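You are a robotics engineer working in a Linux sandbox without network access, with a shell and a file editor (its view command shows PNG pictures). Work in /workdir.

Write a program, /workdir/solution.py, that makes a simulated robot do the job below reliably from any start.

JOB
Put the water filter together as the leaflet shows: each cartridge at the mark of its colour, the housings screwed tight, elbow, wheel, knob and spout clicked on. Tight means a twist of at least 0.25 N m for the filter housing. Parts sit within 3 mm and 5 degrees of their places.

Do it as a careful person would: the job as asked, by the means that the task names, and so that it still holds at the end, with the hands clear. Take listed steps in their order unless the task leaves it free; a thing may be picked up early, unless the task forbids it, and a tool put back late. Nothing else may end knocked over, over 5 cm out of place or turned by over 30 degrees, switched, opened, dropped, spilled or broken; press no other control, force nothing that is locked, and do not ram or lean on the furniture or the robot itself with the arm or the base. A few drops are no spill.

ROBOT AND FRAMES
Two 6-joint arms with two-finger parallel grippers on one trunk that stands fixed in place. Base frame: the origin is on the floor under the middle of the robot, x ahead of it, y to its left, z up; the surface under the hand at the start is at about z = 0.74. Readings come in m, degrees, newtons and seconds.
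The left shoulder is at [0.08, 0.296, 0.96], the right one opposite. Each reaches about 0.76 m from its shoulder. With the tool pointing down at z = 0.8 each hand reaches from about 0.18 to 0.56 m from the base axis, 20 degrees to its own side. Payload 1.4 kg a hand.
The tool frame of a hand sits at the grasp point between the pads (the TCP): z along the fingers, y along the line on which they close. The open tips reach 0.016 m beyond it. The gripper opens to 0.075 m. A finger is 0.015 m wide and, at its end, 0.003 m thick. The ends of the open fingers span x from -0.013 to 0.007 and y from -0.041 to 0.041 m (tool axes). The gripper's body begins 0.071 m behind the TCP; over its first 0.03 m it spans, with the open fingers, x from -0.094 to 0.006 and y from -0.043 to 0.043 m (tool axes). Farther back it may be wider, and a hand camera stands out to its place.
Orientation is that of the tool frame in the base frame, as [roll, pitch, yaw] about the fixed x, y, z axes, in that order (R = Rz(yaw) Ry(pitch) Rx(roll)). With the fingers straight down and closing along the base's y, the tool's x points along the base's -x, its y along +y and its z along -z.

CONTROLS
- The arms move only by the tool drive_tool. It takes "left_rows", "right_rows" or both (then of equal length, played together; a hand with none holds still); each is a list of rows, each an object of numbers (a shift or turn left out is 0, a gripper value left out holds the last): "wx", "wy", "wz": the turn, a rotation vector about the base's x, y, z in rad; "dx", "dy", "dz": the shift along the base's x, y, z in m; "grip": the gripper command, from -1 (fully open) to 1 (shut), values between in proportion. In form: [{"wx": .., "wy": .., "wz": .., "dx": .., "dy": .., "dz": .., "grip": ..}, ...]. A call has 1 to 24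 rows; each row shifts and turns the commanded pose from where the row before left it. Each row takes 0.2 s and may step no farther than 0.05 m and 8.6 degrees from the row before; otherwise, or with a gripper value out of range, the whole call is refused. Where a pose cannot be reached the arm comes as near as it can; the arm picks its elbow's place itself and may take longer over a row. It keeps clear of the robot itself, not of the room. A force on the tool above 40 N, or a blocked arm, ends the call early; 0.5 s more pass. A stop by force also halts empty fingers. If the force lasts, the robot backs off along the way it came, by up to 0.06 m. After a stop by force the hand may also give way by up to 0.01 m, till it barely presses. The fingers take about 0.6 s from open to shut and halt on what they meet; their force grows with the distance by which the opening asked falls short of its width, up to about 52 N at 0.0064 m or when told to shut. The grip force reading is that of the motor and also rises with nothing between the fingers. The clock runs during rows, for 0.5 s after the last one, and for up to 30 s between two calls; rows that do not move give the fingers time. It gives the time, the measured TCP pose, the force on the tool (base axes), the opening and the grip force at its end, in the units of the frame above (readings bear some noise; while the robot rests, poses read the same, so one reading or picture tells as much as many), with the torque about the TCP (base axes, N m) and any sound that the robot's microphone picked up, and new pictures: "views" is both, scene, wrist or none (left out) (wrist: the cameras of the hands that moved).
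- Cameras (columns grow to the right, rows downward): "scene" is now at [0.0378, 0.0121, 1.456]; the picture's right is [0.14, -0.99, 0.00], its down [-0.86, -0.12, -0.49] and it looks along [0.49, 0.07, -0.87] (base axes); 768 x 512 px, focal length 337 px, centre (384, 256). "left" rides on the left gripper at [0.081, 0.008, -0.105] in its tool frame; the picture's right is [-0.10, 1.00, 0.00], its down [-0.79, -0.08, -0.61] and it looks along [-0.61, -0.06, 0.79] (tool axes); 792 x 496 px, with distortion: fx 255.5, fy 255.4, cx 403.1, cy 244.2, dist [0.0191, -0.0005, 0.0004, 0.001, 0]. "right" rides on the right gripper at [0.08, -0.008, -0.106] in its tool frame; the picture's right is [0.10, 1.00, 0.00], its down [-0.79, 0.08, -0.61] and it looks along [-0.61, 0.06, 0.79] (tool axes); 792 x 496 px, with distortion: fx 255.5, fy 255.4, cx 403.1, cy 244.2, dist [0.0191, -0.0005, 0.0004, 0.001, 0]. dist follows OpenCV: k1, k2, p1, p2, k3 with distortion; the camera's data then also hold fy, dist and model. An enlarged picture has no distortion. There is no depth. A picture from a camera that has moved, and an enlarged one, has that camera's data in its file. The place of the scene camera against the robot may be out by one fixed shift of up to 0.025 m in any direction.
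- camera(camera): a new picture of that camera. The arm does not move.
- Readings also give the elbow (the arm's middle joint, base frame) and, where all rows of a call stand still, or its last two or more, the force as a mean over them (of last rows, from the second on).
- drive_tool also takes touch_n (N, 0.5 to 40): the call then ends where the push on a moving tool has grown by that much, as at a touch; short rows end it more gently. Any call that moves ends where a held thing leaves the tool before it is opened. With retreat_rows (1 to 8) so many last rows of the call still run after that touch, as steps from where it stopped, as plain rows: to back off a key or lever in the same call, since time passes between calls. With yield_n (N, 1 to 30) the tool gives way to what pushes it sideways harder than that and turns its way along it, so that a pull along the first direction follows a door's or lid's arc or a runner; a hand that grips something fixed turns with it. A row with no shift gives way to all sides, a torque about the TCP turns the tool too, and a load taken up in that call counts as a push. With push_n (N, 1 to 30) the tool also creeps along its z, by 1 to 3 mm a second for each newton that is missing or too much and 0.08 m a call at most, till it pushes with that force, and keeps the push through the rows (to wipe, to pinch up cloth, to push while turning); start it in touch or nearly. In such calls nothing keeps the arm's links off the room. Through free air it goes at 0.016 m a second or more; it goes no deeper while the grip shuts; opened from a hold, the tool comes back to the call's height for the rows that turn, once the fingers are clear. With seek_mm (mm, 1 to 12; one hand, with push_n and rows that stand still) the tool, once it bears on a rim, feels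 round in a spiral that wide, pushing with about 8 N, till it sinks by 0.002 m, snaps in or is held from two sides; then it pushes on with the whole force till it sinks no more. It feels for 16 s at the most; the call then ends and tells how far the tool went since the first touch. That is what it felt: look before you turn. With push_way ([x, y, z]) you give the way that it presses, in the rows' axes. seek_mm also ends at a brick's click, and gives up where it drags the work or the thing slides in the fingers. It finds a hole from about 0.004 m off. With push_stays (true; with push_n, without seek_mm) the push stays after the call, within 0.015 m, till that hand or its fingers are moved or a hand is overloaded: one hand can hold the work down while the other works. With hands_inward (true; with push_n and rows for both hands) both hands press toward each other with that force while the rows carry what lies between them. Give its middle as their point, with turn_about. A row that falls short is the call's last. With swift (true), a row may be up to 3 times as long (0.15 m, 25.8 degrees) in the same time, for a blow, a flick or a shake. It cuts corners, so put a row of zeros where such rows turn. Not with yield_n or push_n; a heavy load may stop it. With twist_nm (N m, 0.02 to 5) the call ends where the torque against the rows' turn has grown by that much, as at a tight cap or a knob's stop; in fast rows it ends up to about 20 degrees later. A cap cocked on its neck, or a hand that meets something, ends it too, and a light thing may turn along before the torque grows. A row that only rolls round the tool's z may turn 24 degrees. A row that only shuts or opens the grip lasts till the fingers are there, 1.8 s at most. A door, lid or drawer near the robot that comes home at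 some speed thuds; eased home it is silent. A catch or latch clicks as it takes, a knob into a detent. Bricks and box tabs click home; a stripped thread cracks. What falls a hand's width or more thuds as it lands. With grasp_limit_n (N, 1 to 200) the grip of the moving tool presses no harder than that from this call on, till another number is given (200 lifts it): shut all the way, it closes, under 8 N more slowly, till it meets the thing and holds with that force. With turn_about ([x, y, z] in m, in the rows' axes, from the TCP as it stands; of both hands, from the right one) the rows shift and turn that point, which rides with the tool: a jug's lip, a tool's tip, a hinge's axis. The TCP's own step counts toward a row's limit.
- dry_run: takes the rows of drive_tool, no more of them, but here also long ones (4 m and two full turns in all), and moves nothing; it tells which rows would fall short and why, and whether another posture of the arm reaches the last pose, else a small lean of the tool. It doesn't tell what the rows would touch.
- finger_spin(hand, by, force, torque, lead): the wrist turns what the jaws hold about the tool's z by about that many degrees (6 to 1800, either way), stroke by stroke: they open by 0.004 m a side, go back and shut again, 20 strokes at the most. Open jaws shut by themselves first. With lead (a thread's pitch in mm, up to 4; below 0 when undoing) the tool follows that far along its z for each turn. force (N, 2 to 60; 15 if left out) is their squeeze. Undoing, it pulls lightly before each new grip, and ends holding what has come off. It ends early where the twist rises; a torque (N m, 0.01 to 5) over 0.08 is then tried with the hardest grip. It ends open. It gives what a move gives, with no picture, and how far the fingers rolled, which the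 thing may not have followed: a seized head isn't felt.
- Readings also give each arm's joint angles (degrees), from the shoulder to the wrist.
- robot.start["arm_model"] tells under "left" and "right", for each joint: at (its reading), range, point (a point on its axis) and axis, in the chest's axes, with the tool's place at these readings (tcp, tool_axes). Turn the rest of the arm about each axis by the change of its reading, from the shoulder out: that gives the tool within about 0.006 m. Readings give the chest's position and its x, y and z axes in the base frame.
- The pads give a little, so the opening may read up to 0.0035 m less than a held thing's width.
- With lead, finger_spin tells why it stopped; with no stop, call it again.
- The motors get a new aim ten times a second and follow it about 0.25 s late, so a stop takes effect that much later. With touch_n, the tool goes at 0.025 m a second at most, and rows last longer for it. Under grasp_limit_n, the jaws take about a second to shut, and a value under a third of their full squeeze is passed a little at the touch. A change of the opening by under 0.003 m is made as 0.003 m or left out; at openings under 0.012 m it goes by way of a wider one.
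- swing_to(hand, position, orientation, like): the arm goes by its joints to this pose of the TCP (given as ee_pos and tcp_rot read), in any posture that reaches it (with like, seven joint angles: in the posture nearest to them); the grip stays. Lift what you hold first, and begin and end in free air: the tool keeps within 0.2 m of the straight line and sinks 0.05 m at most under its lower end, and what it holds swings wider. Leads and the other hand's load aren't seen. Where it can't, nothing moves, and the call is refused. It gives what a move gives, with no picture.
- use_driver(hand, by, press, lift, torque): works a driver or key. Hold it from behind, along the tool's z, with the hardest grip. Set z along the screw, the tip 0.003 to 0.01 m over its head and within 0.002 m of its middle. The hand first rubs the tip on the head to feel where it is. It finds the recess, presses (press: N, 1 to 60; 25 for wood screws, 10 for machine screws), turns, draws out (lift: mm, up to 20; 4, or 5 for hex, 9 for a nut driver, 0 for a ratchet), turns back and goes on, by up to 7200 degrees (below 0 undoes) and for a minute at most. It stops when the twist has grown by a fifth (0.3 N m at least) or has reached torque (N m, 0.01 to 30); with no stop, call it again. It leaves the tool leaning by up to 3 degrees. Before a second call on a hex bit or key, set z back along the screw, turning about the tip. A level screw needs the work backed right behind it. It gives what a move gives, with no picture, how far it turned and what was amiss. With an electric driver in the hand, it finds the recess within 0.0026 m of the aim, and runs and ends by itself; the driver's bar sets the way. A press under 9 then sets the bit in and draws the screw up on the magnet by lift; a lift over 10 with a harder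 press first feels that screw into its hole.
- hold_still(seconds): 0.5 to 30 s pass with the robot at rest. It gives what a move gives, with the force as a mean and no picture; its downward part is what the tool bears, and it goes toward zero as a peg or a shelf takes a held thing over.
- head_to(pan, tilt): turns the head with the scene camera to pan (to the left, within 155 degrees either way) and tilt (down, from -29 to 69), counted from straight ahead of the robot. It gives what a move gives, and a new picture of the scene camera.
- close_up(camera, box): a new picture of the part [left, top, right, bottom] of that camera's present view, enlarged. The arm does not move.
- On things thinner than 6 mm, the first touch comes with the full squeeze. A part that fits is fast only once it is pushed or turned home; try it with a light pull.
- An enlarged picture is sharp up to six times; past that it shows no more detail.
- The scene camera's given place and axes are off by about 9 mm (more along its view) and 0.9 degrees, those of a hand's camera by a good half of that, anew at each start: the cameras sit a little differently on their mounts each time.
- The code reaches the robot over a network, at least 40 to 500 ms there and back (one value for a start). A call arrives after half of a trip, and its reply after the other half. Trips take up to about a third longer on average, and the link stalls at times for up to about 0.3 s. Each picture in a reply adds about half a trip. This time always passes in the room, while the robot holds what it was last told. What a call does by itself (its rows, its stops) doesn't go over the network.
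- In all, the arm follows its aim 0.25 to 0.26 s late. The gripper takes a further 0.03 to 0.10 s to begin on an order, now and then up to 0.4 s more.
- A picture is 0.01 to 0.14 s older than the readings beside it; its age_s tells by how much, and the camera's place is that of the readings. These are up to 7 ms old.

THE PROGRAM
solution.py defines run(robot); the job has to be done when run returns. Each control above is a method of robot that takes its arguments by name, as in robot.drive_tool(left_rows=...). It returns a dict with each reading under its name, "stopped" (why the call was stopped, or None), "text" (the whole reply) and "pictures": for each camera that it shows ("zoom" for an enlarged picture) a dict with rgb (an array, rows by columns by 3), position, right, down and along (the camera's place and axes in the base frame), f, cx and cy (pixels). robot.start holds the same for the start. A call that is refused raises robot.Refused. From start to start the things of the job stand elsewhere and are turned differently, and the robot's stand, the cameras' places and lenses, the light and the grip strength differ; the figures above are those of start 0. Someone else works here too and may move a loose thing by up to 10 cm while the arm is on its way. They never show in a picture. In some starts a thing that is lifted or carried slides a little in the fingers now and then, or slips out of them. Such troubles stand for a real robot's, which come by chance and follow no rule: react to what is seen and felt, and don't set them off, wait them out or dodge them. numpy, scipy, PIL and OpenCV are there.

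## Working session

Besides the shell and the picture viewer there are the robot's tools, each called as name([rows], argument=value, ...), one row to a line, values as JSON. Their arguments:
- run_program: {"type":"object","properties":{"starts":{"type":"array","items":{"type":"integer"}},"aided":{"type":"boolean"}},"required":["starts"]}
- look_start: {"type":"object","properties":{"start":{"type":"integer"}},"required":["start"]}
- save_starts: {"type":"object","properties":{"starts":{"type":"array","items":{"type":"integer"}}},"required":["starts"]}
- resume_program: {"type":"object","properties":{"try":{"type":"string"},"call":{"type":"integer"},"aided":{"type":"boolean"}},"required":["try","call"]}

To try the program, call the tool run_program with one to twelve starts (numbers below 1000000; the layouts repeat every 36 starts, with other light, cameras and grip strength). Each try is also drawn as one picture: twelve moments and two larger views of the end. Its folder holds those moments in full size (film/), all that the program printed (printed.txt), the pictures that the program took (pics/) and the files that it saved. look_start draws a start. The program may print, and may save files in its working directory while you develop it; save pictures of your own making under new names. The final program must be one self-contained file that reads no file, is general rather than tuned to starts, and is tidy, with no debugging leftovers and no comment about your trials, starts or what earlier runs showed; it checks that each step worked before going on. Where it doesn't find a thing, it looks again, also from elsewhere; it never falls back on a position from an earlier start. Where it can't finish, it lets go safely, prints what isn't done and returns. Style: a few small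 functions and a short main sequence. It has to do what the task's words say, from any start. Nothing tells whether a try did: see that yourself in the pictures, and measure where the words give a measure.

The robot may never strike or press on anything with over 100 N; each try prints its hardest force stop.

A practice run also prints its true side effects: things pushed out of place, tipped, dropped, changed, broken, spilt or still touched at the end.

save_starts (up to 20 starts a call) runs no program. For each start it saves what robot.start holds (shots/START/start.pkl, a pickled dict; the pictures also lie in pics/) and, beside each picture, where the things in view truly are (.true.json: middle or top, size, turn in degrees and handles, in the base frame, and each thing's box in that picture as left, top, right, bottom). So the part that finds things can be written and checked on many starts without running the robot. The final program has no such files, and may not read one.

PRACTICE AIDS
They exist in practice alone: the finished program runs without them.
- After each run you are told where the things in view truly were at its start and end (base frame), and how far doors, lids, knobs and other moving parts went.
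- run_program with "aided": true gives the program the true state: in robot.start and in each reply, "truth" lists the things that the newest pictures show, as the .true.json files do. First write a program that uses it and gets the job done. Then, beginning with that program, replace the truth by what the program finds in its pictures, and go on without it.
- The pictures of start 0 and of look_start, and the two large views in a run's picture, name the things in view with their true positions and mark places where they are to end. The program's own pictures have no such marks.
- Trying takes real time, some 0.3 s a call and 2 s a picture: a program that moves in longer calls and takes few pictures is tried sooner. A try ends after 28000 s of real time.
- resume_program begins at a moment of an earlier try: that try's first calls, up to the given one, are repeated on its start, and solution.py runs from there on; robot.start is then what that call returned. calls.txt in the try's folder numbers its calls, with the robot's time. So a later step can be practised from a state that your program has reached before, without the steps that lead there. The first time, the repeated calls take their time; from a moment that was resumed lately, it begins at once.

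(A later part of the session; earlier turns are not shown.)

```bash
cd /workdir && cat src/job.py
```

```text
# ---------------------------------------------------------------- keeping track of things

CLUTTER = Shape(box((150, 900), (-800, 800), (0, 920))), np.eye(4)
GAZE = 0, 53


def unknown(cell):
    return [thing for thing in cell.things if thing.local is None]


def clear_view(cell):
    for arm in cell.arms:
        if arm.held is None:
            park(arm, CLUTTER)


def survey(cell):
    """Finds the things whose places are not known: with the head turned three ways, and then with the hands."""
    for gaze in (GAZE, (22, 50), (-22, 50)):
        if unknown(cell):
            cell.head.turn(*gaze)
            view = cell.head.whole()
            cell.outline = table_top(view) if cell.outline is None else cell.outline
        for thing in unknown(cell):
            cell.find(thing, cell.head, view)
            if thing is cell.base and thing.local is not None and not cell.head.level_known:
                thing.put(cell.head.level(thing.X))
                view = cell.head.whole()
                cell.outline = table_top(view)
    cell.head.turn(*GAZE)
    for arm, (y, heading) in itertools.product(cell.arms, ((0.55, -0.3), (0.12, 0.2))):
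        if unknown(cell) and arm.sightings and arm.held is None:
            travel(arm, pose(tool_axes(heading * SIDE[arm.name], 0.25), (0.36, y * SIDE[arm.name], 1.0)), CLUTTER)
            view = arm.whole()
            for thing in unknown(cell):
                cell.find(thing, arm, view)
            park(arm, CLUTTER)


def strayed(thing):
    """Whether the head's camera shows that a loose thing has gone. One that has only shifted is followed."""
    cell = thing.cell
    if thing.local is None or thing.fast or thing is cell.leaflet or isinstance(thing.carrier, Arm):
        return False
    for shifts, yaw in [(3, 3)] + [(35, 10), (3, 3)] * (thing is cell.base):
        view = cell.head.zoom(apply(thing.X, thing.kind.corners), 0.01 + 3 * shifts * MM)
        fit = cell.fit(thing, thing.X, [view], doubt((shifts, shifts, 3 if thing.carrier else 1), (0.5, 0.5, yaw)))
        if merit(fit) > 0.55 and norm(apply(fit.X - thing.X, thing.kind.middle)) + 0.1 * angle_between(fit.X[:3, 0], thing.X[:3, 0]) > 4 * MM:
            say('shifted', thing.kind.name, (fit.X - thing.X)[:3, 3] / MM)
            thing.put(fit.X, thing.carrier)
        if fit.count < 25 or shifts == 3 and fit.share > (0.7 if thing is cell.base else 0.45):
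            return False
    return True


def review(cell, *wanted):
    """Checks that the loose things are where they were, and looks for those that have gone or are wanted."""
    gone = [thing for thing in cell.things if strayed(thing)]
    if gone or any(thing.local is None for thing in wanted):
        clear_view(cell)
        former = {thing: (thing.local, thing.carrier) for thing in gone if strayed(thing)}
        say('gone', [thing.kind.name for thing in gone], [thing.kind.name for thing in former], [thing.kind.name for thing in unknown(cell)])
        for thing in former:
            thing.forget()
        survey(cell)
        for thing, (local, carrier) in former.items():
            if thing.local is None:
                thing.local, thing.carrier = local, carrier
            elif thing is cell.base and local[:3, 0] @ thing.X[:3, 0] < 0:
                thing.put(thing.X @ pose(rz(math.pi)))
    for thing in wanted:
        if thing.local is None:
            raise Setback(f"the {thing.kind.name} is nowhere to be seen")


def calibrate(arm):
    """Learns where the fingers are in the hand's camera, and where that camera truly is as the arm moves."""
    cell = arm.cell
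    clear_view(cell)
    review(cell, cell.base)
    X, T, arm.sightings = cell.base.X, arm.tool(), []
    view = arm.zoom(apply(T, lattice((-0.03, 0.005), (-0.055, 0.055), (-0.03, 0.016))), 0.015)
    view = View(view.picture, inv(T) @ view.T)
    fit = Fit(finger_shape(arm.width / MM), np.eye(4), [view], np.zeros(3), doubt(5, 0.4))
    if fit.share > 0.6:
        arm.sight(fit, np.eye(4), view.T, doubt(0.2, 1), True)
    marks = apply(X, lattice((-0.17, -0.1, -0.015, 0.07, 0.16), (-0.04, 0.03), DECK * MM))
    stops = lookouts(arm, marks, 8, cell.chance)
    for i in range(len(stops)):
        travel(arm, arm.tool(stops.pop(0 if i == 0 else norm(stops - arm.q).argmin())))
        view = arm.zoom(marks, 0.04)
        spread = doubt(*[(14, 3), (14, 3), (10, 2.5), (7, 1.5), (5, 1)][min(len(arm.sightings), 4)])
        fit = Fit(BASE.shape, X, [view.behind(cell.bodies(cell.base))], view.eye + 0.12 * view.T[:3, 2], spread)
        if fit.share > 0.6:
            arm.sight(fit, X, view.T, doubt(0.4, 0.1))
    park(arm)
    if len(arm.sightings) < 5 or strayed(cell.base) or (cell.base.X != X).any():
        raise Setback(f"the {arm.name} arm could not be calibrated on the base")


def read_marks(cell):
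    """Puts the cartridges in the order of the marks of their colours."""
    marks = np.array([lattice((x - 8, x, x + 8), -46, DECK) for x in NECKS]) * MM
    view = cell.head.zoom(apply(cell.base.X, marks.reshape(-1, 3)), 0.04)
    mark, deck = [np.median(sample(view.log, view.pixels(apply(cell.base.X, marks + (x, 0, 0)))), 1) for x in (0, 0.035)]
    tint = (mark - deck) @ TINT + WHITE
    say('marks', tint.round(2).tolist())
    cell.cartridges = min(itertools.permutations(cell.cartridges), key=lambda order: norm(tint - [c.kind.colour for c in order]).sum())


def back_off(arm, empty):
    """Lifts a hand clear of its work; to empty it, puts down on the table what it still holds."""
    if arm.held is not None:
        arm.jaws(0)
        listen(arm, arm.held)
        if not grips_it(arm, arm.way):
            arm.held.forget()
            arm.held = None
        elif arm.held.fast:
            let_go(arm, arm.cell.base)
    if arm.held is None and arm.squeeze > 5:
        arm.jaws(arm.width + 0.012)
    for _ in range(5):
        T = raised(arm.tool(), 0.025)
        if clearance(arm, arm.q[None], arm.width, obstacles(arm), load_of(arm))[0] > 0.025 or margin(arm.joints(T)) < 0:
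            break
        arm.glide(T)
    if empty and arm.held is not None:
        set_down(arm, Plan(arm.held, arm.held.seat, 0.02).bring(arm, aside=True)[1])


def stand_back(cell, empty=True):
    for arm in cell.arms:
        back_off(arm, empty)
    clear_view(cell)


def persist(cell, task, *args):
    """Does a task, backing off and starting anew after each setback, for a number of times."""
    for left in range(6, -1, -1):
        try:
            if left < 6:
                stand_back(cell, empty=left % 2 == 0)
            return task(*args)
        except (Setback, cell.robot.Refused, ValueError, cv2.error) as trouble:
            say('SETBACK', repr(trouble), [f.name for f in traceback.extract_tb(trouble.__traceback__)])
            snap_whole(*cell.arms, cell.head)
            if not left:
                raise Setback(trouble)


# ---------------------------------------------------------------- the leaflet's steps

PITCH, TIGHT = 3 * MM, 0.4


def inspect(arm, ring, seat):
    """Sees how a ring has landed round its neck: flat, on the rim, or hanging from it."""
    base, ring.local = arm.cell.base, raised(seat, 0.008)
    look_at_base(arm, seat)
    view = close_view(arm, ring)
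    guesses = [seat, raised(seat, 0.016), *seat @ pose(rz(circle(6))) @ shift(0, 0, 9) @ pose(rx(14 * DEG))]
    fit = max((arm.cell.fit(ring, base.X @ X, [view], doubt(2, 4)) for X in guesses), key=merit)
    report(fit, 'inspect')
    if fit.share < 0.5:
        raise Setback("the ring is not round its neck")
    ring.put(fit.X, base)
    state(arm, ring, seat, 'inspected')
    ring.fast = (ring.local - seat)[2, 3] < 3 * MM and ring.local[2, 2] > math.cos(4.5 * DEG)


def push_down(ring, seat):
    """Pushes a ring down its neck with two fingertips, one of them on its high side; gives the arm."""
    ring.local = seat @ pose(rz(bearing(ring.local[:3, 2]) + math.pi / 2))
    arm, way = best_hold(ring, RING_PUSHES, spin=False)
    say('push down', arm.name, desc(ring.X @ way.T))
    park(arm.cell.other(arm))
    travel(arm, raised(ring.X @ way.T, 0.045))
    arm.jaws(way.opening)
    look_at_base(arm, seat)
    T = ring.X @ way.T
    arm.settle(raised(T, 0.02), way.pad, vertical=0.3)
    snap(arm, ring.middle, 'push', 0.05)
    arm.glide(raised(T, -0.002), 0.1, free=False, touch_n=10)
    say('pushed', (arm.tool() - T)[:3, 3] / MM, arm.force)
    snap(arm, ring.middle, 'pushed', 0.05)
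    arm.glide(raised(T, 0.025))
    arm.glide(above(T, 0.09))
    return arm


def lay(ring, seat):
    """Lets a ring drop over its neck from just above it, and pushes it down if it hangs."""
    if ring.carrier is not ring.cell.base:
        arm, over = fetch(ring, raised(seat, 0.02), 0.004)
        hover(arm, over, 0)
        let_go(arm, ring.cell.base)
        inspect(arm, ring, seat)
    for _ in range(3):
        if not ring.fast:
            inspect(push_down(ring, seat), ring, seat)
    if not ring.fast:
        raise Setback("the ring hangs on its neck")
    ring.local = seat


def stand(housing, seat):
    """Lowers a housing over its cartridge till it rests on the thread."""
    base = housing.cell.base
    arm, resting = fetch(housing, raised(seat, 0.0125), 0.08)
    hover(arm, resting, 0.084)
    if arm.glide(holding_at(arm, base.X @ resting, 0.03), touch_n=15):
        raise Setback("the housing has met something on its way down")
    line_up(arm, resting, 0.024)
    descend(arm, base.X @ resting, 0.008)
    if coax(arm, base.X @ resting) > 0.011:
        raise Setback("the housing does not go down to its neck")
    let_go(arm, base)
    housing.local = resting


def turn_down(arm, housing, way, angle, pace):
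    """One stroke at a housing's cap; gives the twist with which it has ended."""
    def turned():
        return bearing((inv(housing.X) @ arm.tool() @ inv(way.T))[:3, 0])

    shut(arm, housing, way)
    resists = wind(arm, housing, way, 0, angle, pace, 3, twist_nm=0.3)
    say('   turned %.0f' % (turned() / DEG), 'torque %.2f' % twist(arm, housing), resists, step_between(housing.X @ pose(rz(turned())) @ way.T, arm.tool(), apply(arm.tool(), way.pad)) / np.repeat((MM, DEG), 3), arm.force, arm.torque)
    at = turned()
    for _ in range(8 if resists else 0):
        if twist(arm, housing) < 1.25 * TIGHT and at > angle - 8 * DEG:
            wind(arm, housing, way, at, at - 2.5 * DEG, 0.3, 3)
            at -= 2.5 * DEG
            say('   step %.1f %.1f' % (at / DEG, turned() / DEG), 'torque %.2f' % twist(arm, housing), arm.force, arm.torque)
    reached = twist(arm, housing)
    arm.press(arm.tool(), way.pad, np.zeros(3))
    arm.jaws(way.opening)
    wind(arm, housing, way, turned(), 0, 1)
    return reached


def screw(housing, seat):
    """Stands a housing on its neck and turns it by its cap, stroke by stroke, till it is down and tight."""
    if housing.carrier is not housing.cell.base:
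        stand(housing, seat)
    housing.local = raised(seat, (housing.local - seat)[2, 3])
    arm, way, angle = stroke(housing, CAP_GRIPS, -120 * DEG)
    say('stroke', arm.name, desc(housing.X @ way.T), angle / DEG)
    approach(arm, housing, way)
    tight = False
    for count in range(int(-6 * 360 * DEG / angle)):
        if count % 3 == 0 or tight:
            height = measure(arm, housing, seat)[2]
        housing.local = raised(seat, max(height, 4 * MM))
        if tight:
            break
        arm.settle(housing.X @ way.T, way.pad, 2 * MM, 2)
        tight = turn_down(arm, housing, way, angle, 1 if height > 6.5 * MM else 0.5) >= TIGHT
        height += PITCH * angle / (2 * math.pi)
    withdraw(arm, way.opening)
    housing.fast = tight and height < 6.5 * MM
    if not housing.fast:
        raise Setback("the housing is not screwed down")


def turn_on(thing, seat):
    """The angle by which a thing is turned on its seat."""
    return bearing((inv(thing.cell.base.X @ seat) @ thing.X)[:3, 0])


def sight_spout(spout, seat):
    """Sees how the spout is turned in its socket; gives whether it was seen clearly."""
    seen = match_turn(spout, look_round(spout, seat), UP, spout.X[:3, 3], 24)
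    say('sight_spout', turn_on(spout, seat) / DEG, true_turn())
    return seen


def swivel(spout, seat):
    """Turns the spout, loose in its socket, till one more hold can set it right; gives the arm and the way for that."""
    for _ in range(7):
        spout.local = leaning(seat, turn_on(spout, seat), 2)
        if not sight_spout(spout, seat):
            raise Setback("the spout is not in its socket")
        yaw, angles = turn_on(spout, seat), swivels(spout, seat)
        nearest = angles[(np.abs(wrap(angles - yaw)) + 0.01 * np.abs(angles)).argmin()]
        wrong = nearest + wrap(yaw - nearest)
        if abs(wrong) < 12 * DEG:
            with suppress(Setback):
                return stroke(spout, SPOUT.grips, -wrong)[:2]
        spout.local = seat @ pose(rz(wrong))
        arm, way, angle = stroke(spout, SWIVEL_GRIPS, -wrong - math.copysign(2 * DEG, wrong))
        say('swivel', wrong / DEG, arm.name, desc(spout.X @ way.T), way.at / MM, angle / DEG)
        spout.local = leaning(seat, wrong, 2)
        approach(arm, spout, way)
        shut(arm, spout, way)
        spout.local = seat @ pose(rz(wrong))
        wind(arm, spout, way, 0, angle, 0.5)
        spout.local = seat @ pose(rz(wrong + angle))
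        withdraw(arm, way.opening)
    raise Setback("the spout does not turn")


def take_again(thing, seat):
    """Grips a part that stands loosely on its seat, and sets it straight; gives the arm."""
    arm, way = swivel(thing, seat) if thing.kind is SPOUT else best_hold(thing, thing.kind.grips)
    say('press grip', arm.name, desc(thing.X @ way.T), way.at / MM)
    take(arm, thing, way)
    look_at_base(arm, seat)
    look_in_hand(arm)
    say('taken again', turn_on(thing, seat) / DEG, true_turn())
    if thing.kind is SPOUT:
        sight_spout(thing, seat)
    arm.glide(holding_at(arm, arm.cell.base.X @ as_turned(thing, seat)), free=False)
    say('set straight', turn_on(thing, seat) / DEG, true_turn())
    return arm


def as_turned(thing, seat):
    """A seat, turned as the thing is if that is round."""
    return seat @ pose(rz(thing.kind.round * turn_on(thing, seat)))


def plug(thing, seat, depth):
    """Puts a part on its pin or in its socket and presses it home: till it clicks, or a cartridge till it is down."""
    base, clicks = thing.cell.base, thing.kind not in CARTRIDGES
    if thing.carrier is not base:
        arm, turned = fetch(thing, seat, depth)
        insert(arm, turned, depth)
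        if thing.kind is SPOUT:
            let_go(arm, base)
            thing.local = turned
    if thing.carrier is base:
        arm = take_again(thing, seat)
    seat = as_turned(thing, seat)
    push_home(arm, seat, 31 if clicks else 12)
    let_go(arm, base)
    listen(arm, thing)
    thing.local = seat
    if not clicks:
        off = measure(arm, thing, seat)
        thing.fast = norm(off[:2]) < 3 * MM and off[2] < 2.5 * MM and norm(off[3:5]) < 4.5 * DEG
    if not thing.fast:
        raise Setback(f"the {thing.kind.name} does not sit fast")
    thing.local = seat


def steps(cell):
    """The steps in the leaflet's order: what is done, with which part, and that part's seat on the base."""
    def leftwards(X):
        return X[1, 3]

    necks = [shift(x, 0, DECK) for x in NECKS]
    order = sorted(range(3), key=lambda i: leftwards(cell.base.X @ necks[i]))
    rings, housings = [sorted(things, key=lambda thing: 0 if thing.local is None else leftwards(thing.X))
                       for things in (cell.rings, cell.housings)]
    return [*[(lay, ring, necks[i]) for ring, i in zip(rings, order)],
            *[(partial(plug, depth=0.024), cell.cartridges[i], necks[i]) for i in order],
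            *[(screw, housing, necks[i]) for housing, i in zip(housings[::-1], order[::-1])],
            (partial(plug, depth=0.014), cell.elbow, shift(-170, 28, DECK) @ pose(rz(math.pi))),
            (partial(plug, depth=0.008), cell.wheel, shift(-170, -28, DECK)),
            (partial(plug, depth=0.012), cell.knob, shift(160, -28, DECK)),
            (partial(plug, depth=0.022), cell.spout, shift(160, 30, DECK) @ pose(rz(-math.pi / 2)))]


def mount(step, thing, seat):
    """Does one step, going on from where its part is now: on the table, in a hand or loose on its seat."""
    cell = thing.cell
    review(cell, thing)
    thing.seat = seat
    if not thing.fast and not isinstance(thing.carrier, Arm):
        off = inv(cell.base.X @ seat) @ thing.X
        seated = norm(off[:2, 3]) < 4 * MM + 0.15 * thing.kind.radius and off[2, 3] < 0.022 and off[2, 2] > 0.9
        thing.put(thing.X, cell.base if seated else None)
    if not thing.fast:
        step(thing, seat)


def run(robot):
    cell = Cell(robot)
    try:
        for arm in cell.arms:
            persist(cell, calibrate, arm)
        persist(cell, survey, cell)
        read_marks(cell)
        for step in steps(cell):
            persist(cell, mount, *step)
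    except Setback as trouble:
        print(f"Stopped: {trouble}.")
    with suppress(Setback):
        persist(cell, stand_back, cell)
    undone = [thing.kind.name for thing in cell.things if thing.kind.grips and not thing.fast]
    print("Not mounted: " + ", ".join(undone) if undone else "The water filter is put together.")
```

```bash
cd /workdir && cat src/arm.py src/survey.py
```

```text
# ---------------------------------------------------------------- the arms and cameras

ROW_KEYS = ("dx", "dy", "dz", "wx", "wy", "wz")
OPEN = 0.075
STIFFNESS = np.array([80.0, 80, 80, 10, 10, 10])
# What an arm's model may be out by: joint zeros, sag, the foot's pose and the camera's pose.
ARM_DOUBT = np.r_[np.array([1, 1.2, 1.2, 3.5, 3.5, 3.5]) * DEG, np.array([0.15, 0.2, 1, 1.2]) * DEG,
                  [15 * MM] * 3, [0.7 * DEG] * 3, [5 * MM] * 3, [0.5 * DEG] * 3]


class Setback(Exception):
    """A step has gone wrong, and may be tried again."""


class Eye:
    """A camera; its pose is known once the robot has been calibrated."""

    def __init__(self, cell, name):
        self.cell, self.name, self.picture = cell, name, cell.robot.start["pictures"][name]

    def lens(self):
        return Lens(self.picture, self.camera())

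    def whole(self):
        return View(self.cell.robot.camera(camera=self.name)["pictures"][self.name], self.camera(), self.screens())

    def zoom(self, points, border, detail=0.3 * MM):
        """An enlarged view of the points and a border round them, with no finer pixels there than `detail`."""
        lens = self.lens()
        uv = lens.pixels(np.vstack([points + border * way for way in (*lens.T[:3, :2].T, *-lens.T[:3, :2].T)])).clip(0, lens.size)
        finest = detail * lens.f[0] / norm(np.mean(points, 0) - lens.eye)
        size = lens.size * np.clip(max(finest, (np.ptp(uv, axis=0) / lens.size).max()), 1 / 6, 1)
        low = ((uv.min(0) + uv.max(0) - size) / 2).clip(0, lens.size - size)
        if size[0] > 0.85 * lens.size[0]:
            return self.whole()
        reply = self.cell.robot.close_up(camera=self.name, box=[int(v) for v in (*low, *(low + size))])
        return View(reply["pictures"]["zoom"], lens.T, self.screens())

    def screens(self):
        return [body for arm in self.cell.arms for body in arm.bodies()]


class Head(Eye):
    def __init__(self, cell):
        super().__init__(cell, "scene")
        self.mount, self.level_known = np.eye(4), False

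    def turn(self, pan, tilt):
        self.picture = self.cell.robot.head_to(pan=pan, tilt=tilt)["pictures"]["scene"]

    def camera(self):
        return camera_pose(self.picture) @ self.mount

    def level(self, X):
        """Corrects the camera's pose so that X, as seen by it, stands level on the table; gives X corrected."""
        C = self.camera()
        fix = nudged(np.eye(4), np.r_[0, 0, 0, rotvec(turn_onto(X[:3, 2], UP))], C[:3, 3])
        fix = raised(fix, TABLE - (fix @ X)[2, 3])
        self.mount, self.level_known = self.mount @ inv(C) @ fix @ C, True
        return fix @ X


class Arm(Eye):
    """An arm with its hand and camera. Joint angles are those read; poses are the true ones."""

    def __init__(self, cell, hand):
        super().__init__(cell, hand)
        self.errors, self.sightings, self.heard = np.zeros(len(ARM_DOUBT)), [], ""
        self.held = self.way = self.grasp = None
        self.note(cell.robot.start)
        self.aim = self.q
        self.mount = inv(pose_of(cell.robot.start, hand)) @ camera_pose(self.picture)

    def note(self, reply):
        self.q = inverse(self.name, pose_of(reply, self.name))
        self.width, self.squeeze = reply[self.name + "_gripper_width"], reply[self.name + "_gripper_force"]
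        self.force, self.torque = np.array(reply[self.name + "_ft_force"]), np.array(reply[self.name + "_ft_torque"])

    def sag(self, q, errors):
        weight = torques(self.name, q, -10 * UP, [-0.044, 0, -0.11])
        return errors[:6] + weight * np.r_[0, errors[6:10], 0]

    def foot(self, errors):
        return nudged(np.eye(4), errors[10:16], FOOT[self.name])

    def tool(self, q=None, errors=None):
        q, errors = self.q if q is None else q, self.errors if errors is None else errors
        return self.foot(errors) @ forward(self.name, q + self.sag(q, errors))[0]

    def camera(self, q=None, errors=None):
        errors = self.errors if errors is None else errors
        return self.tool(q, errors) @ nudged(self.mount, errors[16:], self.mount[:3, 3])

    def joints(self, T):
        true = inverse(self.name, inv(self.foot(self.errors)) @ T)
        return true - self.sag(true - self.sag(true, self.errors), self.errors)

    def links(self, q):
        """The elbow, wrist and cross joints."""
        return apply(self.foot(self.errors), forward(self.name, q + self.errors[:6])[1][..., 2:5, :])

    def balls(self, q, opening):
        """Balls that wrap the hand, the wrist and the forearm: places and radii."""
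        hand = apply(self.tool(q), PROBES + np.multiply.outer(opening, np.outer(PROBE_SIDES, [0, 0.5, 0])))
        mix = np.array([(0.8, 0.2, 0), (0.6, 0.4, 0), (0.4, 0.6, 0), (0.2, 0.8, 0), (0, 1, 0), (0, 0.5, 0.5), (0, 0, 1)])
        return np.concatenate([hand, mix @ self.links(q)], -2), np.r_[PROBE_RADII, [0.055] * 7]

    def bodies(self):
        T, (elbow, wrist, cross) = self.tool(), self.links(self.q)
        limbs = [Tube(-30, norm(b - a) / MM + 30, r, at=pose(turn_onto(UP, b - a), a))
                 for a, b, r in ((FOOT[self.name], elbow, 60), (elbow, wrist, 50), (wrist, cross, 45))]
        return [(jaws_shape(self.width / MM), T), (PALM, T), (Shape(*limbs), np.eye(4))]

    def sight(self, fit, X, camera, floor, fingers=False):
        """Refines the arm's model by a fit of a thing whose pose X is known."""
        whiten = inv(np.linalg.cholesky(fit.covariance + floor @ floor.T))
        self.sightings.append((self.q, X @ inv(fit.X) @ camera, fit.pivot, whiten, fingers))
        q, seen, pivot, whiten, fingers = map(np.array, zip(*self.sightings))

        def misfit(x):
            errors = x * ARM_DOUBT
            frame = np.where(fingers[:, None, None], inv(self.tool(q, errors)), np.eye(4))
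            steps = step_between(seen, frame @ self.camera(q, errors), pivot)
            return np.r_[x, np.einsum("nij,nj->ni", whiten, steps).ravel()]

        self.errors = least_squares(misfit, self.errors / ARM_DOUBT, ftol=1e-4).x * ARM_DOUBT

    def drive(self, path, free=True, grip=None, **guard):
        """Plays joint angles as rows, and gives whether the guard stopped them.

        In free air, the next rows make up for most of what these fell short.
        """
        for first in range(0, len(path), 24):
            T = forward(self.name, np.vstack([self.aim, path[first:first + 24]]))[0]
            rows = [dict(zip(ROW_KEYS, map(float, step))) for step in step_between(T[:-1], T[1:], T[:-1, :3, 3])]
            if grip is not None:
                rows[0]["grip"] = float(1 - 2 * min(grip, OPEN) / OPEN)
            reply = self.cell.robot.drive_tool(**{self.name + "_rows": rows}, **guard)
            for arm in self.cell.arms:
                arm.note(reply)
            self.aim = self.q if reply["stopped"] else path[first:first + 24][-1]
            self.heard += reply.get("heard") or ""
            if reply["stopped"] and not guard:
                raise Setback(f"the {self.name} arm was stopped: {reply['stopped']}")
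            if reply["stopped"]:
                return True
        if free:
            self.aim = self.aim + 0.6 * (self.q - self.aim)
        return False

    def follow(self, path, pace=1.0, **options):
        """Goes smoothly through a dense path of joint angles; pace 1 is the fastest."""
        path = path + np.outer(np.linspace(1, 0, len(path)), self.aim - path[0])
        T = forward(self.name, path)[0]
        step = step_between(T[:-1], T[1:], T[:-1, :3, 3])
        effort = np.max([norm(step[:, :3]) / 0.045, norm(step[:, 3:]) / 0.135, np.abs(np.diff(path, axis=0)).max(1) / 0.18], 0)
        gone = np.r_[0, np.cumsum(effort / pace + 1e-9)]
        t = np.linspace(0, 1, 2 + int(1.35 * gone[-1]))[1:]
        t = gone[-1] * (t + 0.65 * t * (1 - t) * (2 * t - 1))
        return self.drive(np.array([np.interp(t, gone, column) for column in path.T]).T, **options)

    def line(self, A, B, count=12):
        step = step_between(A, B, A[:3, 3])
        return self.joints(np.array([nudged(A, step * t, A[:3, 3]) for t in np.linspace(0, 1, count)]))

    def glide(self, T, pace=0.25, **options):
        path = self.line(self.tool(), T)
        if margin(path).min() < -0.03:
            raise Setback(f"the {self.name} arm cannot reach there")
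        return self.follow(path, pace, **options)

    def settle(self, T, point, within=0.8 * MM, tries=5, vertical=1.0):
        """Brings a point of the tool to where it is at pose T; the joints' friction leaves a new error each time."""
        for _ in range(tries):
            if norm(apply(self.tool() - T, point) * (1, 1, vertical)) < within:
                break
            self.glide(T)

    def straining(self, T, point, force):
        """The joint angles to aim at so that the soft joints exert a force at a point of the tool, at pose T."""
        q = self.joints(T)
        return q + torques(self.name, q, np.asarray(force)[..., None, :], point) / STIFFNESS

    def press(self, T, point, *forces):
        self.follow(through(self.aim, *self.straining(T, point, forces)), 0.4, free=False)

    def jaws(self, opening):
        self.drive(self.aim[None], False, opening)


# ---------------------------------------------------------------- finding things

TINT = np.array([[1 / 3, 1, 0], [1 / 3, -1, -1], [1 / 3, 0, 1]], np.float32)


class Thing:
    """One thing of the kit. Its pose counts from its carrier: the base, the arm that holds it, or nothing."""

    def __init__(self, cell, kind):
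        self.cell, self.kind, self.seat = cell, kind, None
        self.forget()

    def forget(self):
        self.carrier, self.local, self.fast = None, None, False

    @property
    def X(self):
        return self.frame() @ self.local

    def frame(self):
        return np.eye(4) if self.carrier is None else self.carrier.tool() if isinstance(self.carrier, Arm) else self.carrier.X

    def put(self, X, carrier=None):
        self.carrier = carrier
        self.local = inv(self.frame()) @ X

    @property
    def middle(self):
        return apply(self.X, self.kind.middle)

    @property
    def body(self):
        return self.kind.shape, self.X


def tints(view):
    """Each pixel's colour as counted from the table's."""
    spots = lattice(np.arange(0.24, 0.76, 0.02), np.arange(-0.56, 0.57, 0.02), TABLE)
    colours = sample(view.log, view.pixels(spots[view.shows(spots)])[None])[0]
    blueness = colours[:, 2] - colours[:, 0]
    table = np.median(colours[blueness >= np.percentile(blueness, 55)], 0)
    return (view.log - table) @ TINT


def likeness(tint, colour):
    """From 0 to 1, how near tints come to a colour."""
    tolerance = np.r_[0.33, [0.025 + 0.22 * norm(colour[1:])] * 2] + [0, 0.015, 0.015] * np.array(colour[0] < -0.7)
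    return np.exp(-0.5 * (((tint - colour) / tolerance) ** 2).sum(-1)).astype(np.float32)


def table_top(view):
    """The table's outline, as far as the view shows it."""
    spots = np.stack(np.meshgrid(np.arange(0.05, 1.0, 0.01), np.arange(-0.9, 0.9, 0.01), TABLE, indexing="ij"), -1)[:, :, 0]
    tint = sample(tints(view), view.pixels(spots))
    plain = (np.abs(tint) < (0.5, 0.05, 0.05)).all(-1) & view.shows(spots)
    plain = cv2.morphologyEx(plain.astype(np.uint8), cv2.MORPH_OPEN, np.ones((3, 3)))
    _, labels, stats, _ = cv2.connectedComponentsWithStats(plain)
    return ConvexHull(spots[(plain > 0) & (stats[labels, cv2.CC_STAT_AREA] > 150)][:, :2]).equations


def inside(outline, points):
    """How far points lie inside an outline."""
    return -(points[..., :2] @ outline[:, :2].T + outline[:, 2]).max(-1)


def colour_map(kind, view, known):
    """From 0 to 1, how like the kind's colour each pixel is; 0 on the known bodies."""
    like = likeness(tints(view), kind.colour)
    for shape, X in known:
        for solid in shape.solids:
            cv2.fillConvexPoly(like, cv2.convexHull(view.pixels(apply(X, solid.corners)).round().astype(np.int32)), 0)
    return cv2.GaussianBlur(like, (0, 0), 0.8)


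def seen_dots(kind, X, eye):
    dots = apply(X, kind.dots)
    return dots[~hidden([(kind.shape, X)], dots, eye)]


def proposals(kind, view, spots, like, count):
    """Up to so many poses, at different spots and likeliest first, at which the view has the kind's colour."""
    near = cv2.dilate(like, np.ones((5, 5)))
    scores, poses = [0.12], [np.zeros((4, 4))]
    for turned in kind.layings(60 if kind.large else 12):
        dots, blanks = seen_dots(kind, turned, view.eye - spots.mean(0)), apply(turned, kind.blanks)
        at = spots[sample(near, view.pixels((spots + dots[len(dots) // 2])[:, None]))[:, 0] > 0.15] if len(dots) > 4 else []
        if len(at):
            values = sample(like, view.pixels(at[:30000, None] + np.r_[dots, blanks]))
            score = values[:, :len(dots)].mean(1) - values[:, len(dots):].sum(1) / max(1, len(blanks))
            best = np.argsort(-score)[:300]
            scores += list(score[best])
            poses += list(pose(p=at[best]) @ turned)
    scores, poses, chosen = np.array(scores), np.array(poses), []
    sights = unit(apply(poses, kind.middle) - view.eye)
    while len(chosen) < count and scores.argmax():
        chosen.append(poses[scores.argmax()])
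        apart = norm(sights - sights[scores.argmax()])[1:] * norm(chosen[-1][:3, 3] - view.eye)
        scores[1:][apart < min(0.7 * kind.radius, 0.06)] = 0
    return chosen


def lookalikes(kind, X, view):
    """The ways in which a kind may lie where the view shows something like pose X, each laid on the edges there."""
    middle, spread = apply(X, kind.middle), doubt(np.array([400, 400, 15]) * kind.radius, (1, 1, 5))
    sight, level, found = middle - view.eye, apply(X, kind.corners)[:, 2].min(), []
    for Y in kind.layings(24):
        height = level + apply(Y, kind.middle)[2]
        pivot = middle + sight * (height - middle[2]) / sight[2]
        Y = pose(p=np.r_[pivot[:2], level]) @ Y
        trace = Trace(view, kind.shape, Y, pivot)
        if len(trace.uv) > 20:
            step, score = search(trace, spread)
            found.append((score, nudged(Y, step, pivot)))
    return [Y for _, Y in sorted(found, key=lambda option: -option[0])[:6]]


class Cell:
    """The robot, and what it knows of the things on the table."""

    def __init__(self, robot):
        self.robot, self.arms, self.outline, self.chance = robot, [], None, np.random.default_rng(0)
        self.arms, self.head = [Arm(self, hand) for hand in SIDE], Head(self)
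        new = partial(Thing, self)
        self.base, self.leaflet, self.rest, self.block, self.wheel, self.knob, self.elbow, self.spout = map(
            new, (BASE, LEAFLET, REST, BLOCK, WHEEL, KNOB, ELBOW, SPOUT))
        self.rings, self.cartridges, self.housings = [list(map(new, kinds)) for kinds in ([RING] * 3, CARTRIDGES, [HOUSING] * 3)]
        self.things = [self.base, self.leaflet, self.rest, self.block, *self.rings, *self.housings, *self.cartridges,
                       self.wheel, self.knob, self.spout, self.elbow]

    def other(self, arm):
        return self.arms[arm is self.arms[0]]

    def bodies(self, *without):
        return [thing.body for thing in self.things if thing.local is not None and thing not in without
                and (thing.carrier is not self.base or self.base.local is not None)]

    def fit(self, thing, guess, views, spread, pivot=None):
        """Fits a thing in views in which other things may hide it."""
        others = self.bodies(thing) if thing is not self.leaflet else []
        pivot = apply(guess, thing.kind.middle) if pivot is None else pivot
        return Fit(thing.kind.shape, guess, [view.behind(others) for view in views], pivot, spread)

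    def spots(self, thing):
        """The places where a thing may be: on the table or on top of something, and a part within reach."""
        step = 0.008 if thing.kind.large else 0.006
        spots = lattice(np.arange(0.1, 0.95, step), np.arange(-0.8, 0.8, step), TABLE)
        reach = norm((spots[:, None] - list(FOOT.values()))[..., :2]).min(1)
        spots = spots[(inside(self.outline, spots) > 0) & (reach < (0.78 if thing.kind.grips else 1))]
        for under, half, height in ((self.rest, (0.14, 0.03), 14), (self.base, (0.2, 0.06), DECK)):
            if under.local is not None and thing.kind.grips:
                spots[(np.abs(apply(inv(under.X), spots)[:, :2]) < half).all(1), 2] += height * MM
        return spots

    def find(self, thing, eye, view):
        """Looks for a thing in a view and checks each likely place in an enlarged one."""
        kind, fits = thing.kind, []
        backdrops = [other for other in self.things if other.kind.large and likeness(other.kind.colour, kind.colour) < 0.15]
        like = colour_map(kind, view, self.bodies(thing, *backdrops) + view.screens)
        places = [[X] for X in proposals(kind, view, self.spots(thing), like, 6)]
        if kind is SPOUT and self.block.local is not None:
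            places.insert(0, list(leaning(raised(upright(self.block.X), 4 * MM), circle(24), 4)))
        if kind is SPOUT and thing.seat is not None:
            places.insert(0, list(leaning(self.base.X @ thing.seat, circle(24), 2)))
        for guesses in places:
            close = eye.zoom(np.vstack([apply(X, kind.corners) for X in guesses]), 0.02 + min(0.04, 0.6 * kind.radius))
            spread = doubt((4, 4, 1.5), (1, 1, 6))
            if kind.large:
                guesses += [guesses[0] @ pose(rz(math.pi))] * (kind is BASE)
                spread = doubt((20, 20, 1.5), (0.5, 0.5, 4)) if self.head.level_known else doubt(12, (1, 1, 3))
            elif len(guesses) == 1:
                guesses = lookalikes(kind, guesses[0], close.behind(self.bodies(thing)))
            for fit in [self.fit(thing, X, [close], spread) for X in guesses]:
                dots = seen_dots(kind, fit.X, view.eye)
                if len(dots) and sample(like, view.pixels(dots)[None]).mean() > 0.1:
                    fits.append(fit)
            if max(map(merit, fits), default=0) > 0.7:
                break
        best = max(fits, key=merit, default=None)
        if best is not None and merit(best) > 0.55:
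            thing.put(best.X)
        return best


def leaning(hole, yaw, degrees):
    """The spout's pose in a hole, where it leans towards its outlet."""
    return hole @ pose(rz(yaw)) @ shift(-degrees / 3, 0, 0) @ pose(ry(degrees * DEG))


def merit(fit):
    return fit.share * min(1, fit.count / 60) + 1e-4 * fit.count
```

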